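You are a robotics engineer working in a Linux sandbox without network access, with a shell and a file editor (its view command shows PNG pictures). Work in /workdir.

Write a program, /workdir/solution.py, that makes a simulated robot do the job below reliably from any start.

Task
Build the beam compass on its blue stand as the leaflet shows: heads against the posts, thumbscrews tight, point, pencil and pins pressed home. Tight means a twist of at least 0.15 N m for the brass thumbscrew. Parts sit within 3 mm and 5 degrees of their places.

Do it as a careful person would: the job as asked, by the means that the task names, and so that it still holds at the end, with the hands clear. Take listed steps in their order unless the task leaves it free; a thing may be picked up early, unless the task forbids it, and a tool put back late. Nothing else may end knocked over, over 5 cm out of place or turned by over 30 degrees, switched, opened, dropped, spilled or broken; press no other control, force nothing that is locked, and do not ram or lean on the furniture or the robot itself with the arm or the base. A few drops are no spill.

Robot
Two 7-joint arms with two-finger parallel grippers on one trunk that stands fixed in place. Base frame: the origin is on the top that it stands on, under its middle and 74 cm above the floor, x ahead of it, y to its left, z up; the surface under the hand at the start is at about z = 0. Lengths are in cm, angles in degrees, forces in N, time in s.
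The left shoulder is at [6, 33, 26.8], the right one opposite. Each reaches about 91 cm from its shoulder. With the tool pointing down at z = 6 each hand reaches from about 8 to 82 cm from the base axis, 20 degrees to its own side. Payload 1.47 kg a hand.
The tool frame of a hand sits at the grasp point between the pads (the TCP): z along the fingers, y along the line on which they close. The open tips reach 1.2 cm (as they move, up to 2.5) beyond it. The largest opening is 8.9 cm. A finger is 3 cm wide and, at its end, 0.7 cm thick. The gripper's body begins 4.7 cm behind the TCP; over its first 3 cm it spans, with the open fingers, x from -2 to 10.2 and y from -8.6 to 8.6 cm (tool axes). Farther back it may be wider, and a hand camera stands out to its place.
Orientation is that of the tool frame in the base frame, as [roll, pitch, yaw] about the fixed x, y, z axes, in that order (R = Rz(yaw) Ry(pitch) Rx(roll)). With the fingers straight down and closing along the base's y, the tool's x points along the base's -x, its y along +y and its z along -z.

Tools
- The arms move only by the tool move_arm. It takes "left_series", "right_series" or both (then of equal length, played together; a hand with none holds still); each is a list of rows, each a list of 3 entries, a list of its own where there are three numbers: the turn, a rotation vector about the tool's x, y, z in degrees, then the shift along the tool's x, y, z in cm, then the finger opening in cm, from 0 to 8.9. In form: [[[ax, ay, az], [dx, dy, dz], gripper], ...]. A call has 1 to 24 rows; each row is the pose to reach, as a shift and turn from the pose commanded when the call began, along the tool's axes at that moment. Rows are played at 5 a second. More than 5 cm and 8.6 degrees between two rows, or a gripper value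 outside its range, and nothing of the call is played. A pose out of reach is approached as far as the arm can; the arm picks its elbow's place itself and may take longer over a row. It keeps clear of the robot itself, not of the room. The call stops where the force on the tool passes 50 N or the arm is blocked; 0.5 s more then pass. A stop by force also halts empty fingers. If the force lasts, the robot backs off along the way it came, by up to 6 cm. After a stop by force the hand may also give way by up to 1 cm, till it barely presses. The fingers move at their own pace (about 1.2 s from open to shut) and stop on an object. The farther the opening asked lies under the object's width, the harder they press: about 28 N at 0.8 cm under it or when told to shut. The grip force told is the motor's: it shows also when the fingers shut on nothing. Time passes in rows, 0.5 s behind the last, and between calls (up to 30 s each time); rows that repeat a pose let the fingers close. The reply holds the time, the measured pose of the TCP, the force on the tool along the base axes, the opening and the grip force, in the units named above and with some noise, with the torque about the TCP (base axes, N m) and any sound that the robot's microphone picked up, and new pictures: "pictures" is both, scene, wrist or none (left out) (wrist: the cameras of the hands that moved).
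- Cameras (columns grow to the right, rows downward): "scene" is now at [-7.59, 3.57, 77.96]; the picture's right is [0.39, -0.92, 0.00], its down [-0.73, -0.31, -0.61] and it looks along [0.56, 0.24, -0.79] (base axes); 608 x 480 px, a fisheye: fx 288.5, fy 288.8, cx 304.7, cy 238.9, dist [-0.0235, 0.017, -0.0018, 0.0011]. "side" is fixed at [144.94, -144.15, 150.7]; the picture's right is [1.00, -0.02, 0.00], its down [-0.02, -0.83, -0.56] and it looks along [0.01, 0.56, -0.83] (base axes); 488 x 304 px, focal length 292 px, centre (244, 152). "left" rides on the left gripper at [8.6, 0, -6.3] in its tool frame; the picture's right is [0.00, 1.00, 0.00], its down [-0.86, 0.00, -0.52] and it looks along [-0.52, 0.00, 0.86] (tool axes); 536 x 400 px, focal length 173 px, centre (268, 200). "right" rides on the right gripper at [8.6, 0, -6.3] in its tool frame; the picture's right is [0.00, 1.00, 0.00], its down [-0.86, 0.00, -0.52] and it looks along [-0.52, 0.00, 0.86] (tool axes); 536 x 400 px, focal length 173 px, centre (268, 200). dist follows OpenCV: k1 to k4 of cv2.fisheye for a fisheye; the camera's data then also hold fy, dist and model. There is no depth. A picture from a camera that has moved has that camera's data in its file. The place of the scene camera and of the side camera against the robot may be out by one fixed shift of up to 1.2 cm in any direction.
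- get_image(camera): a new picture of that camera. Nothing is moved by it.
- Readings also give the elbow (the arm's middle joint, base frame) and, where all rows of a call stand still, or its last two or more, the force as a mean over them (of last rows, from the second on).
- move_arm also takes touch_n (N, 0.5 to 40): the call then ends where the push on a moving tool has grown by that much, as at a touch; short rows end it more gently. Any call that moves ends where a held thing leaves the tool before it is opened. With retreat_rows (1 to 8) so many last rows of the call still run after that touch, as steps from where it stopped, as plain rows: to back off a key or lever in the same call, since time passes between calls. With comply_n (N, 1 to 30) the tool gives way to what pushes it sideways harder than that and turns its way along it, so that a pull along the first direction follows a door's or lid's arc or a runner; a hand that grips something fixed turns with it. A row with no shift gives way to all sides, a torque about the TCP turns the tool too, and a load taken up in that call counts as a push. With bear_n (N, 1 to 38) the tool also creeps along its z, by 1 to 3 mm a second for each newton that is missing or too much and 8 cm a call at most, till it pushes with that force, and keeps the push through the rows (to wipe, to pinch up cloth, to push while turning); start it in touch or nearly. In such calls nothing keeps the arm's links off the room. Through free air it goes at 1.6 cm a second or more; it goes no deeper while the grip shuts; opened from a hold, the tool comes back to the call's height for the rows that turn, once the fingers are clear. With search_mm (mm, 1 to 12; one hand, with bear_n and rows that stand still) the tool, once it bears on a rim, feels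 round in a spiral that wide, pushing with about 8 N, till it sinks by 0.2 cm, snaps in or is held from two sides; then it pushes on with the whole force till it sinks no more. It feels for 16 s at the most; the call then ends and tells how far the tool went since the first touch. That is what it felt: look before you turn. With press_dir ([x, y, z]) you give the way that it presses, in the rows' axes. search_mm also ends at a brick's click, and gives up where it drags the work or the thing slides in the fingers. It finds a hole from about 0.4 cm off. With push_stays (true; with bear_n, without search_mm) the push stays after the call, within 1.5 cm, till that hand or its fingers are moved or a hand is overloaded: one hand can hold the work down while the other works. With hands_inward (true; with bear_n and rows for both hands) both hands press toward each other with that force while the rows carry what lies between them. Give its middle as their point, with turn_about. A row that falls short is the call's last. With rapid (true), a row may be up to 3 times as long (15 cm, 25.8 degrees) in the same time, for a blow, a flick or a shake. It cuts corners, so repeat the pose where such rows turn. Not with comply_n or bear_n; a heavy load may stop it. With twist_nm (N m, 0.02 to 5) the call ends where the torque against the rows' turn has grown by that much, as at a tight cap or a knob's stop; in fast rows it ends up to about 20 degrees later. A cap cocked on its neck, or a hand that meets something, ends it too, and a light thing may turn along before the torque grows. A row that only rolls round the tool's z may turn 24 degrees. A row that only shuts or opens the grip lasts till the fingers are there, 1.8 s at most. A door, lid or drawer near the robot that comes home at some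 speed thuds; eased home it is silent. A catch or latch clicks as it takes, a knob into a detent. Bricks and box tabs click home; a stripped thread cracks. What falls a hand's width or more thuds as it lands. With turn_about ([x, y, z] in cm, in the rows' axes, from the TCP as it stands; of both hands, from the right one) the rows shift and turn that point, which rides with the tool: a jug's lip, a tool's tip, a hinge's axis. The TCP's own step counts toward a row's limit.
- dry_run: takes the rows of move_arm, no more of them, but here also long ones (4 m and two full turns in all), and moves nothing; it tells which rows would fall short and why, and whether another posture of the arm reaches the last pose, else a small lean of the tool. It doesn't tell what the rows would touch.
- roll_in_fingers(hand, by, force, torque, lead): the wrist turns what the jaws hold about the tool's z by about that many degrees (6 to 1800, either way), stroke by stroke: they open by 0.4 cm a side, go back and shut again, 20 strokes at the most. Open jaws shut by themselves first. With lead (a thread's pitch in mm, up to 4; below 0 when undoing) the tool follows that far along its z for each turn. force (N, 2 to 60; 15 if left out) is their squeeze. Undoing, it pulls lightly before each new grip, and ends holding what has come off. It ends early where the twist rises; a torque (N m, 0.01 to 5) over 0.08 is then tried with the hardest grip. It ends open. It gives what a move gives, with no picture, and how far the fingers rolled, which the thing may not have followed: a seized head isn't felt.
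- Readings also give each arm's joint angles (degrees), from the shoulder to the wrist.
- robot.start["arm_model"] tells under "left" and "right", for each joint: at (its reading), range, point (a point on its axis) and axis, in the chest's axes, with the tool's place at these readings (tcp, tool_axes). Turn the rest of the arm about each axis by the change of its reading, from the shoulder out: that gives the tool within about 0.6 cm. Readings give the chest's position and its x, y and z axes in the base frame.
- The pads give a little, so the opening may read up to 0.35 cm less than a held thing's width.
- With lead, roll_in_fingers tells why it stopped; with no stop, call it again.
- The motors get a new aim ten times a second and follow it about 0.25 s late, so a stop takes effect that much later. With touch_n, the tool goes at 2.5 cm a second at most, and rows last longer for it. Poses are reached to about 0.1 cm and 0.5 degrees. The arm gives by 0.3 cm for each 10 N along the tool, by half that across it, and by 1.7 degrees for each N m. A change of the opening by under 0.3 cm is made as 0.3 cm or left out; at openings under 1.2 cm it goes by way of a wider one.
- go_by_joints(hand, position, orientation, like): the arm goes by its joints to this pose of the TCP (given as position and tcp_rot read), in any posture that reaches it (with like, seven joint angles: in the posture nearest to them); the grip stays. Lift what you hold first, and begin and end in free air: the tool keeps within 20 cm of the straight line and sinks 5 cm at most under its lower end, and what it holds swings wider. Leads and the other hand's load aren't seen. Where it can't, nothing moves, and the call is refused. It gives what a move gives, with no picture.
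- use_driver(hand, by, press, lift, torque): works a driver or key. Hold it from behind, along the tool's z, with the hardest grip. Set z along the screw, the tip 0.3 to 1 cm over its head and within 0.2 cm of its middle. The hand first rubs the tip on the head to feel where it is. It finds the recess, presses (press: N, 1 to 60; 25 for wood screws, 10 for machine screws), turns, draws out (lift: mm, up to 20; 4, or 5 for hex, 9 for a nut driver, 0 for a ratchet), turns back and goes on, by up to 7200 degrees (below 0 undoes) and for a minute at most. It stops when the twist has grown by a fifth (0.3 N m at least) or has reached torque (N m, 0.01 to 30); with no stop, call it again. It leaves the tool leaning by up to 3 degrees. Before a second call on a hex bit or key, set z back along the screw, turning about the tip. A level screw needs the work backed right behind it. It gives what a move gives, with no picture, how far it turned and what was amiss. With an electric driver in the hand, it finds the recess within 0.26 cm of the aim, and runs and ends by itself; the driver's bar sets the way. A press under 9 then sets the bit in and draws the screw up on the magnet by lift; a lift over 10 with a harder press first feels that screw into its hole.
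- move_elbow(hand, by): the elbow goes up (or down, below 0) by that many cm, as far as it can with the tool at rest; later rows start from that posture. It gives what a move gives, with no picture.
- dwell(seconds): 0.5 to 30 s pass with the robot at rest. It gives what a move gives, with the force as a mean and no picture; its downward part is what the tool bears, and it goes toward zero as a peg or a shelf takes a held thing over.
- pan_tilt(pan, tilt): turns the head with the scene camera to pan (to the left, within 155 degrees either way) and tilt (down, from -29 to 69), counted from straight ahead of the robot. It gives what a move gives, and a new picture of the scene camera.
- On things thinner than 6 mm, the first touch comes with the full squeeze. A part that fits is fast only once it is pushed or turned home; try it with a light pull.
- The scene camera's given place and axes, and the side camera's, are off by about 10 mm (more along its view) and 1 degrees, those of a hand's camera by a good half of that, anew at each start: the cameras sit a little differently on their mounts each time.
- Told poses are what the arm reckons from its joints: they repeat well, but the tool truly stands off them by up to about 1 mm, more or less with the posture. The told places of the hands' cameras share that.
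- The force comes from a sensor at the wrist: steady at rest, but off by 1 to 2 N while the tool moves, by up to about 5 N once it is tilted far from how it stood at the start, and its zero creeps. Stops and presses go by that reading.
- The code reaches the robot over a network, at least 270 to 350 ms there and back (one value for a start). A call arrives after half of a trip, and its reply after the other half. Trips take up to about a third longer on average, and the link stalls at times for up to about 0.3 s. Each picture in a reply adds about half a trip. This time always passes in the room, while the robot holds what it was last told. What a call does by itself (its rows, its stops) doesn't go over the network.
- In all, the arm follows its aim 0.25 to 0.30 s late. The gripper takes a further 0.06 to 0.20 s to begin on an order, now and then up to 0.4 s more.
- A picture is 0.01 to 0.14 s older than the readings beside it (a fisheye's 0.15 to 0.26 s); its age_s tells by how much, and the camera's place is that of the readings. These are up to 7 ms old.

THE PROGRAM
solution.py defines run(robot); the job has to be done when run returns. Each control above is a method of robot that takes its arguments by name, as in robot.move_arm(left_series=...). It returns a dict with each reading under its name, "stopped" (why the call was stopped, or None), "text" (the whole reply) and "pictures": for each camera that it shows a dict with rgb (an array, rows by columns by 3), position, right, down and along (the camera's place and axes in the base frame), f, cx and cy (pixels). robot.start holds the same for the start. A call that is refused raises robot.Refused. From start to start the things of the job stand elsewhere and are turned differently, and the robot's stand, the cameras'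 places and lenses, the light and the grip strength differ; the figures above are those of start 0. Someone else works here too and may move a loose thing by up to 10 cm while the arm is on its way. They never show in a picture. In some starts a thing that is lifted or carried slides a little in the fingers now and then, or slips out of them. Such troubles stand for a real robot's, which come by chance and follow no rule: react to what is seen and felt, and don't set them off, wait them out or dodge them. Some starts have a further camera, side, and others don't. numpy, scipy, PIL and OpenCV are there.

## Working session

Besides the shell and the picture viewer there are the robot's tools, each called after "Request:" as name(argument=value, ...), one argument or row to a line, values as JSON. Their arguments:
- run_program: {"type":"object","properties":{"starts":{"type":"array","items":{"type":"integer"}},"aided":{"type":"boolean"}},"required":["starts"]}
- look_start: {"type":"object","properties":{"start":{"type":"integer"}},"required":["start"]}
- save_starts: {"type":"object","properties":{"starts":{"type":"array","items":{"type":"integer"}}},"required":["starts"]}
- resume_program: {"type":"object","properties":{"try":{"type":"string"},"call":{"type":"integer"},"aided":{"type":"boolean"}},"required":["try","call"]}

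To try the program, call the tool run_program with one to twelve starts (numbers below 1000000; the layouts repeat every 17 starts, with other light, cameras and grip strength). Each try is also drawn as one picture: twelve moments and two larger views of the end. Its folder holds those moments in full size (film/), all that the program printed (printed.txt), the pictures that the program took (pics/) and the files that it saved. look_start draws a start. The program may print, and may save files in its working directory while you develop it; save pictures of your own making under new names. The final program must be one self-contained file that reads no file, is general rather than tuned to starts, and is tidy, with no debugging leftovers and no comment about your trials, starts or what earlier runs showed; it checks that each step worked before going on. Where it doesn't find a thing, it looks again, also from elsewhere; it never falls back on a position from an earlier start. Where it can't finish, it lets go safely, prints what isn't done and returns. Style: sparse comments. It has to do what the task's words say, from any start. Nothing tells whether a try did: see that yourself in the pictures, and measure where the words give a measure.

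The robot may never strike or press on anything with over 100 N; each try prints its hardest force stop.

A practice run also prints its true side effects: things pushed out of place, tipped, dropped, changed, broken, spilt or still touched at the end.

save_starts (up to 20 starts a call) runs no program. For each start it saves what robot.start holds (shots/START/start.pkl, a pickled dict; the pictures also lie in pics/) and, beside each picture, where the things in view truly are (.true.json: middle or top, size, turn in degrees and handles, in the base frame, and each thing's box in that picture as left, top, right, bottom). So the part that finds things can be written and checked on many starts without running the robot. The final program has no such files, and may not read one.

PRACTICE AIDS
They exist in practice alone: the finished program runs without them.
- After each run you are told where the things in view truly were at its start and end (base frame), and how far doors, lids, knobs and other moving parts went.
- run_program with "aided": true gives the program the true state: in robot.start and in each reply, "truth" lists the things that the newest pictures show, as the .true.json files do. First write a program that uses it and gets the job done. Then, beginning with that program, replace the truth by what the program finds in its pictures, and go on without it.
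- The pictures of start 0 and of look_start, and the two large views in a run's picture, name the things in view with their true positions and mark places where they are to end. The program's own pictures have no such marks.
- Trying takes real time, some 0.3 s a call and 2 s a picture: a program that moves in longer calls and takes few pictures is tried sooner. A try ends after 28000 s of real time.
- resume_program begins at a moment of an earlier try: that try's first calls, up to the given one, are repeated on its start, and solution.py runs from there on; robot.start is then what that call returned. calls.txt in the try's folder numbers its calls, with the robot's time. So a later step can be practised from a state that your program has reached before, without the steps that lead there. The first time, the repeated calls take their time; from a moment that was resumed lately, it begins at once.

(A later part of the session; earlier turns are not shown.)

View /workdir/runs/031_start2/film.png

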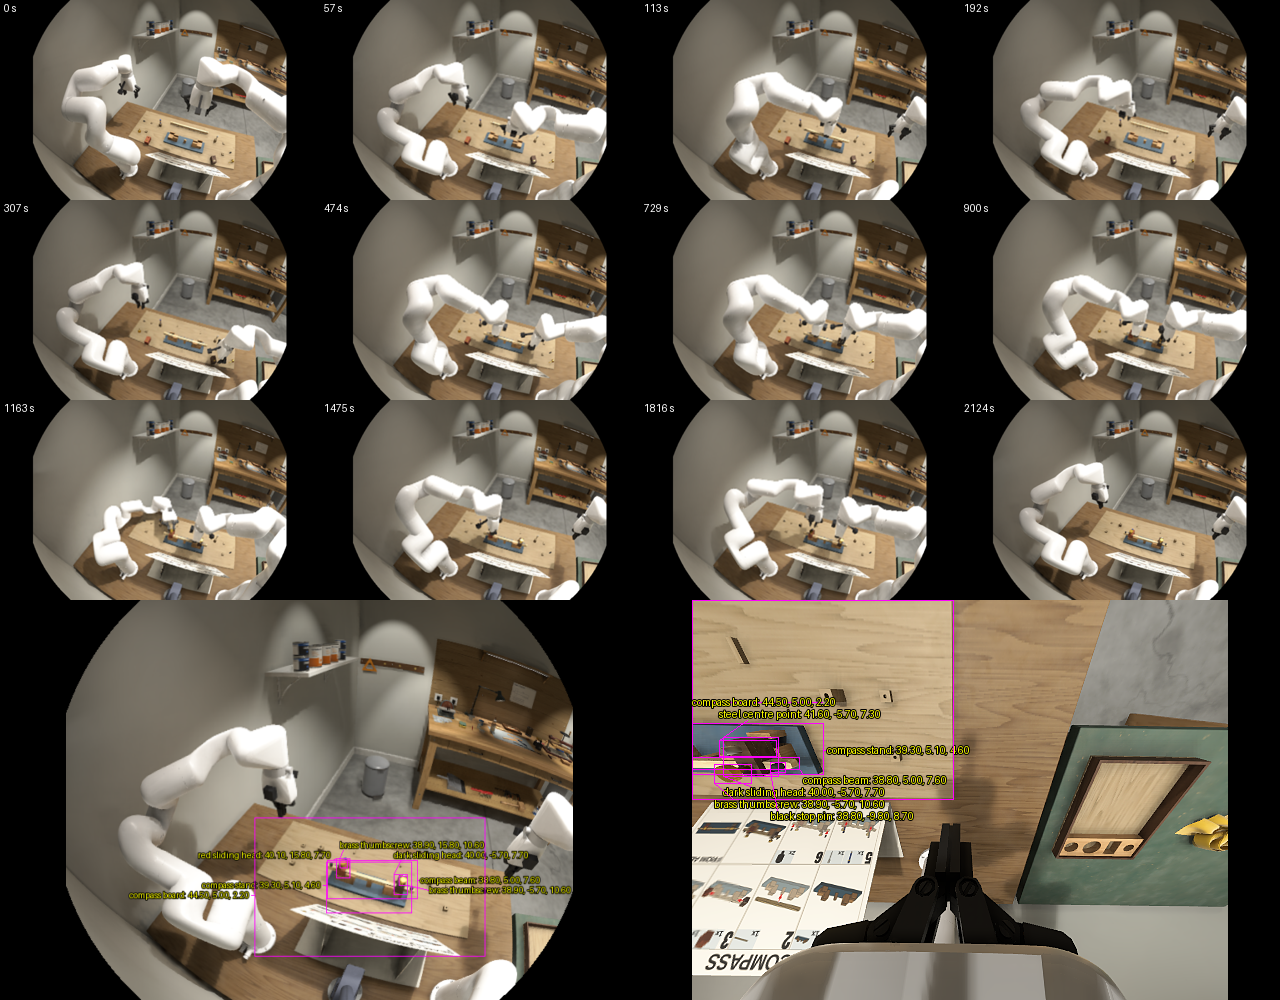

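```bash
cd /workdir && sed -n 170,260p runs/031_start0/trace.txt | cut -c1-200; grep -h "== step" runs/031_start*/trace.txt; ls dev
```

```text
      confirm d=[-0.02 -0.01 -0.04] red [ 29.73  22.38   0.87  -0.12   0.24 -74.11] m=0.75 [67] err [-0.02 -0.03 -0.03] tilt 0
      l pick {'touch_n': 5} off [ 0.01 -0.03  0.07] at [30.91 21.38  4.65] F [ 0.6 -0.8  0. ] w 6.44   
      l pick {'touch_n': 5} off [0.04 0.01 0.01] at [30.94 21.42  3.59] F [ 0.5 -0.8 -0.1] w 6.44   
   shot 68 l t=408 slide_head>fetch>pick
      confirm d=[0.01 0.02 0.01] red [ 29.75  22.41   0.88   0.26   0.3  -74.43] m=0.72 [67, 68] err [-0.01 -0.01 -0.02] tilt 0
      r holding {'touch_n': 3} off [ 0.01 -0.01  0.59] at [39.1  -1.7  10.91] F [ 0.1 -0.5  1.1] w 0.0  TOUCH 
      r holding {'bear_n': 15, 'push_stays': True, 'comply_n': 1} off [ 0.    0.02 -0.01] at [39.1  -1.68 10.9 ] F [ 0.1  0.2 13.9] w 0.0   
   shot 69 l t=433 slide_head>glance
   shot 70 l t=435 slide_head>glance
      check_grip d=[-0.02 -0.02  0.01] red [42.12 23.62  9.96 -0.12  0.08 -0.17] m=0.79 [70] err [-0.03 -0.08 -0.04] tilt 1
   shot 71 l t=437 slide_head
      locate d=[-0.15  0.02 -0.08] compass stand [38.94  5.05 -0.12  0.06 -0.04 -0.19] m=0.54 [69, 70, 71] err [-0.06  0.04 -0.12] tilt 0
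      locate d=[-0.03 -0.   -0.04] beam [38.91  5.03  6.6   0.16  0.   -0.06] m=0.51 [69, 70, 71] err [-0.09  0.02 -0.1 ] tilt 0
      check_grip d=[-0. -0. -0.] red [39.08 23.65  5.95  0.14 -0.11 -0.14] m=0.77 [71] err [-0.08 -0.06 -0.05] tilt 1
      l slide_head {'touch_n': 7} off [ 0.01 -0.03  0.  ] at [40.21 23.05  8.56] F [ 1.2 -1.  -0.1] w 5.26   
      l slide_head {'touch_n': 7} off [ 0.01  0.6  -0.01] at [40.21 22.98  8.56] F [ 1.2 -0.7 -0.2] w 5.26  TOUCH 
      l slide_head {'touch_n': 7} off [-0.01  1.55 -0.03] at [40.2  22.93  8.55] F [ 0.3  0.  -0.4] w 5.26  TOUCH 
      l slide_head {'touch_n': 7} off [ 0.01  3.05 -0.03] at [40.21 22.93  8.55] F [ 0.6  0.2 -0.3] w 5.26  TOUCH 
      l slide_head {'touch_n': 7} off [ 0.01  4.55 -0.03] at [40.2  22.93  8.55] F [ 0.9  0.1 -0.3] w 5.26  TOUCH 
      l slide_head {'touch_n': 7} off [ 0.    4.76 -0.03] at [40.2  22.93  8.55] F [ 0.9  0.  -0.5] w 5.26  TOUCH 
      l slide_head {'touch_n': 7} off [-0.01  4.66 -0.  ] at [40.19 22.89  8.57] F [ 0.9 -0.1 -0.3] w 5.26  TOUCH 
      l slide_head {'touch_n': 7} off [-0.    4.68 -0.01] at [40.19 22.89  8.57] F [ 0.7 -0.2 -0.3] w 5.26  TOUCH 
      l slide_head {'touch_n': 7} off [-0.    4.68 -0.02] at [40.19 22.89  8.57] F [ 0.5 -0.1 -0.2] w 5.26  TOUCH 
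!! the red head: it does not slide on to the beam
      l lay {'touch_n': 3} off [-0.01 -0.03 -0.01] at [30.94 21.38  4.86] F [ 0.7 -0.5 -0.6] w 5.26   
      l lay {'touch_n': 3} off [-0.01 -0.01  0.52] at [30.94 21.4   3.62] F [ 0.8 -0.2  0.2] w 5.26  TOUCH 
   shot 72 l t=481 survey>look
   shot 73 l t=485 survey>look
      sight 0.67 0.42 red [ 29.8   22.37   0.89  -0.73   0.3  -74.31] m=0.67 [72, 73] err [-0.04 -0.02 -0.01] tilt 0
      sight 0.57 0.21 0.16 thumbscrew [38.51 35.91  0.89 -0.32  0.19  1.16] m=0.57 [72, 73] err [ 0.01 -0.08 -0.  ] tilt 0
      sight 0.38 0.10 0.07 pencil [48.51 28.    0.63 -0.24  0.46 -0.74] m=0.38 [72, 73] err [-0.06  0.01 -0.27] tilt 1
      sight 0.61 0.36 0.29 0.28 stop pin [ 44.81  33.53   1.41  11.83 -89.64  11.77] m=0.61 [72, 73] err [-0.05  0.04 -0.1 ] tilt 90
   shot 74 l t=494 slide_head>fetch>find>close_ups>look
   shot 75 l t=498 slide_head>fetch>find>close_ups>look
      sight 0.66 0.66 red [ 29.82  22.36   0.91  -0.1    0.02 -74.07] m=0.66 [74, 75] err [-0.03 -0.04  0.01] tilt 0
   plan the red head 0.3s ('pick', array([30.98, 21.4 ,  3.62]), array([179.96,   0.09,  15.93]), 'put z', array([-0.,  0., -1.]), 'x', array([-0.,  1.,  0.]), 'grip', array([1.25, 0.85, 2.71]))
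   shot 76 l t=504 slide_head>fetch>pick
      confirm d=[-0.03 -0.   -0.05] red [ 29.78  22.37   0.87  -0.26   0.37 -74.17] m=0.73 [76] err [-0.07 -0.04 -0.04] tilt 0
      l pick {'touch_n': 5} off [0.04 0.02 0.08] at [31.   21.41  4.65] F [ 0.3 -0.5 -0.3] w 6.51   
      l pick {'touch_n': 5} off [ 0.   -0.01  0.05] at [30.96 21.38  3.62] F [ 0.7 -0.4 -0.2] w 6.51   
   shot 77 l t=511 slide_head>fetch>pick
      confirm d=[0.   0.01 0.01] red [ 29.78  22.39   0.88  -0.03   0.54 -74.21] m=0.72 [76, 77] err [-0.07 -0.02 -0.03] tilt 0
      r holding {'touch_n': 3} off [0.05 0.01 0.59] at [39.01 -1.73 10.91] F [-0.6 -0.8  1.6] w 0.0  TOUCH 
      r holding {'bear_n': 15, 'push_stays': True, 'comply_n': 1} off [0.04 0.07 0.  ] at [39.05 -1.66 10.91] F [-0.5 -0.3 13.8] w 0.0   
   shot 78 l t=536 slide_head>glance
   shot 79 l t=538 slide_head>glance
      check_grip d=[-0.02 -0.03  0.02] red [41.98 23.61  9.88 -0.01  0.32 -0.37] m=0.78 [79] err [ 0.04  0.01 -0.03] tilt 0
   shot 80 l t=540 slide_head
      locate d=[-0.02 -0.01 -0.12] compass stand [38.95  4.94 -0.18 -0.08 -0.02 -0.01] m=0.52 [78, 79, 80] err [-0.05 -0.06 -0.18] tilt 0
      locate d=[0.08 0.   0.01] beam [39.    4.94  6.55  0.23  0.02  0.15] m=0.61 [78, 79, 80] err [-0.1  -0.07 -0.15] tilt 0
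      check_grip d=[ 0. -0. -0.] red [38.93 23.61  5.89  0.26 -0.04  0.14] m=0.78 [80] err [-0.13  0.01 -0.01] tilt 1
      l slide_head {'touch_n': 7} off [0.05 0.23 0.03] at [40.3  23.16  8.56] F [-0.2 -0.1  0.1] w 5.26  TOUCH 
      l slide_head {'touch_n': 7} off [0.07 0.95 0.01] at [40.3  23.18  8.55] F [ 0.7 -0.1 -0.4] w 5.26  TOUCH 
      l slide_head {'touch_n': 7} off [0.06 1.93 0.  ] at [40.29 23.16  8.55] F [ 0.8  0.  -0.2] w 5.26  TOUCH 
      l slide_head {'touch_n': 7} off [ 0.04  3.19 -0.01] at [40.27 22.92  8.55] F [ 0.6 -0.1 -0.2] w 5.26  TOUCH 
      l slide_head {'touch_n': 7} off [ 0.04  4.68 -0.02] at [40.27 22.91  8.55] F [ 0.2  0.3 -0.4] w 5.26  TOUCH 
      l slide_head {'touch_n': 7} off [ 0.04  4.7  -0.02] at [40.27 22.9   8.54] F [ 0.8 -0.4 -0.2] w 5.26  TOUCH 
      l slide_head {'touch_n': 7} off [ 0.03  4.78 -0.03] at [40.26 22.9   8.54] F [ 0.6 -0.1 -0.3] w 5.26  TOUCH 
      l slide_head {'touch_n': 7} off [ 0.03  4.78 -0.03] at [40.26 22.9   8.54] F [ 0.6  0.1 -0.4] w 5.26  TOUCH 
      l slide_head {'touch_n': 7} off [ 0.02  4.77 -0.03] at [40.25 22.89  8.54] F [ 0.6  0.3 -0.5] w 5.26  TOUCH 
!! the red head: it does not slide on to the beam
      l lay {'touch_n': 3} off [ 0.03 -0.04 -0.  ] at [30.98 21.34  4.87] F [ 0.5 -0.3 -0.3] w 5.26   
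      l lay {'touch_n': 3} off [ 0.03 -0.02  0.51] at [30.98 21.36  3.61] F [0.8 0.  0.2] w 5.26  TOUCH 
   shot 81 l t=583 survey>look
   shot 82 l t=588 survey>look
   shot 83 l t=593 survey>look
   shot 84 l t=598 survey>look
      sight 0.68 0.68 red [ 29.88  22.35   0.92  -0.48   0.42 -73.86] m=0.62 [81, 82, 83, 84] err [-0.05  0.05  0.02] tilt 0
      sight 0.57 0.24 0.13 thumbscrew [38.55 35.91  0.9  -0.38 -0.19  0.18] m=0.58 [81, 82, 83, 84] err [ 0.04 -0.08  0.01] tilt 0
      sight 0.51 0.11 0.10 0.09 pencil [48.53 28.02  0.82  0.17  0.57 -0.26] m=0.53 [81, 82, 83, 84] err [-0.03  0.01 -0.08] tilt 1
      sight 0.61 0.37 0.31 0.24 stop pin [ 44.85  33.53   1.46  11.9  -89.37  11.9 ] m=0.62 [81, 82, 83, 84] err [ 0.    0.05 -0.04] tilt 90
   shot 85 l t=609 slide_head>fetch>find>close_ups>look
   shot 86 l t=613 slide_head>fetch>find>close_ups>look
      sight 0.65 0.65 red [ 29.87  22.32   0.91  -0.18   0.01 -74.01] m=0.65 [85, 86] err [-0.08  0.02  0.01] tilt 0
   plan the red head 0.3s ('pick', array([31.04, 21.35,  3.63]), array([179.91,   0.14,  15.99]), 'put z', array([-0.  ,  0.01, -1.  ]), 'x', array([-0.  ,  1.  ,  0.01]), 'grip', array([1.25, 0.85, 2
   shot 87 l t=618 slide_head>fetch>pick
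      confirm d=[-0.02  0.04 -0.02] red [ 29.85  22.36   0.9   -0.11   0.3  -74.03] m=0.74 [87] err [-0.1   0.06 -0.  ] tilt 0
      l pick {'touch_n': 5} off [ 0.   -0.04 -0.05] at [31.03 21.35  4.56] F [ 0.2 -0.4 -0.3] w 6.51   
      l pick {'touch_n': 5} off [ 0.05 -0.03  0.  ] at [31.07 21.36  3.61] F [ 0.2 -0.3  0. ] w 6.51   
   shot 88 l t=624 slide_head>fetch>pick
      confirm d=[-0.01 -0.02 -0.02] red [ 29.83  22.35   0.89  -0.01   0.32 -73.86] m=0.72 [87, 88] err [-0.11  0.04 -0.02] tilt 0
      r holding {'touch_n': 3} off [0.02 0.   0.61] at [39.02 -1.72 10.92] F [ 0.3 -0.7  0.8] w 0.0  TOUCH 
      r holding {'bear_n': 15, 'push_stays': True, 'comply_n': 1} off [ 0.03  0.04 -0.01] at [39.05 -1.68 10.91] F [ 0.2  0.1 13.6] w 0.0   
   shot 89 l t=647 slide_head>glance
   shot 90 l t=649 slide_head>glance
      check_grip d=[-0.03  0.02  0.01] red [42.08 23.65  9.96  0.84  0.05 -0.5 ] m=0.78 [90] err [ 0.03  0.01 -0.04] tilt 1
   shot 91 l t=651 slide_head
      locate d=[0.01 0.07 0.01] compass stand [39.02  5.06 -0.05  0.08 -0.03 -0.13] m=0.47 [89, 90, 91] err [ 0.02  0.05 -0.05] tilt 0
      locate d=[-0.01  0.   -0.05] beam [39.06  5.04  6.63  0.33 -0.01 -0.03] m=0.58 [89, 90, 91] err [-0.04  0.03 -0.07] tilt 0
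      check_grip d=[-0.01  0.01  0.01] red [39.08 23.66  5.99  0.19  0.1  -0.17] m=0.76 [91] err [ 0.03 -0.05 -0.01] tilt 1
      l slide_head {'touch_n': 7} off [-0.05  0.01  0.02] at [40.28 23.    8.65] F [-0.2 -0.6 -0.6] w 5.26   
== step get_bearings left t=0 cpu 0 real 0
== step get_bearings right t=5 cpu 6 real 40
== step seat_beam the beam t=44 cpu 13 real 78
== step slide_head the dark head t=82 cpu 58 real 307
== step slide_head the red head t=379 cpu 62 real 518
== step get_bearings left t=0 cpu 0 real 0
== step get_bearings right t=4 cpu 6 real 39
== step seat_beam the beam t=46 cpu 12 real 78
== step slide_head the dark head t=83 cpu 28 real 341
== step slide_head the red head t=735 cpu 85 real 1285
== step tighten the right thumbscrew t=830 cpu 88 real 1477
== step tighten the left thumbscrew t=918 cpu 92 real 1881
== step press the point t=1397 cpu 104 real 2940
== step press the pencil t=1743 cpu 119 real 3299
== step press the right pin t=1864 cpu 123 real 3524
== step press the left pin t=1989 cpu 127 real 3745
== step get_bearings left t=0 cpu 0 real 0
== step get_bearings right t=4 cpu 6 real 38
== step seat_beam the beam t=45 cpu 13 real 76
== step slide_head the dark head t=81 cpu 15 real 143
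== step slide_head the red head t=652 cpu 68 real 1250
== step tighten the right thumbscrew t=819 cpu 98 real 1558
ba.py
base0.py
build.py
c1.py
cal2.pkl
cal29.pkl
chroma.py
colours.pkl
dims.py
dump.py
ex1.py
ex2.py
ex3.py
ex4.py
fake.py
hook.py
kin0.py
lab.py
m2.py
meas.py
t_cal.py
t_cal2.py
t_col.py
t_dims.py
t_dims2.py
t_dims3.py
t_dims4.py
t_fp.py
t_loc.py
t_plan.py
t_plan2.py
t_plan3.py
t_stand.py
t_str.py
t_v.py
t_wall.py
up.py
wall.py
x1.py
x10.py
x11.py
x12.py
x13.py
x2.py
x3.py
x4.py
x5.py
x6.py
x7.py
x8.py
x9.py
xworld.py
```

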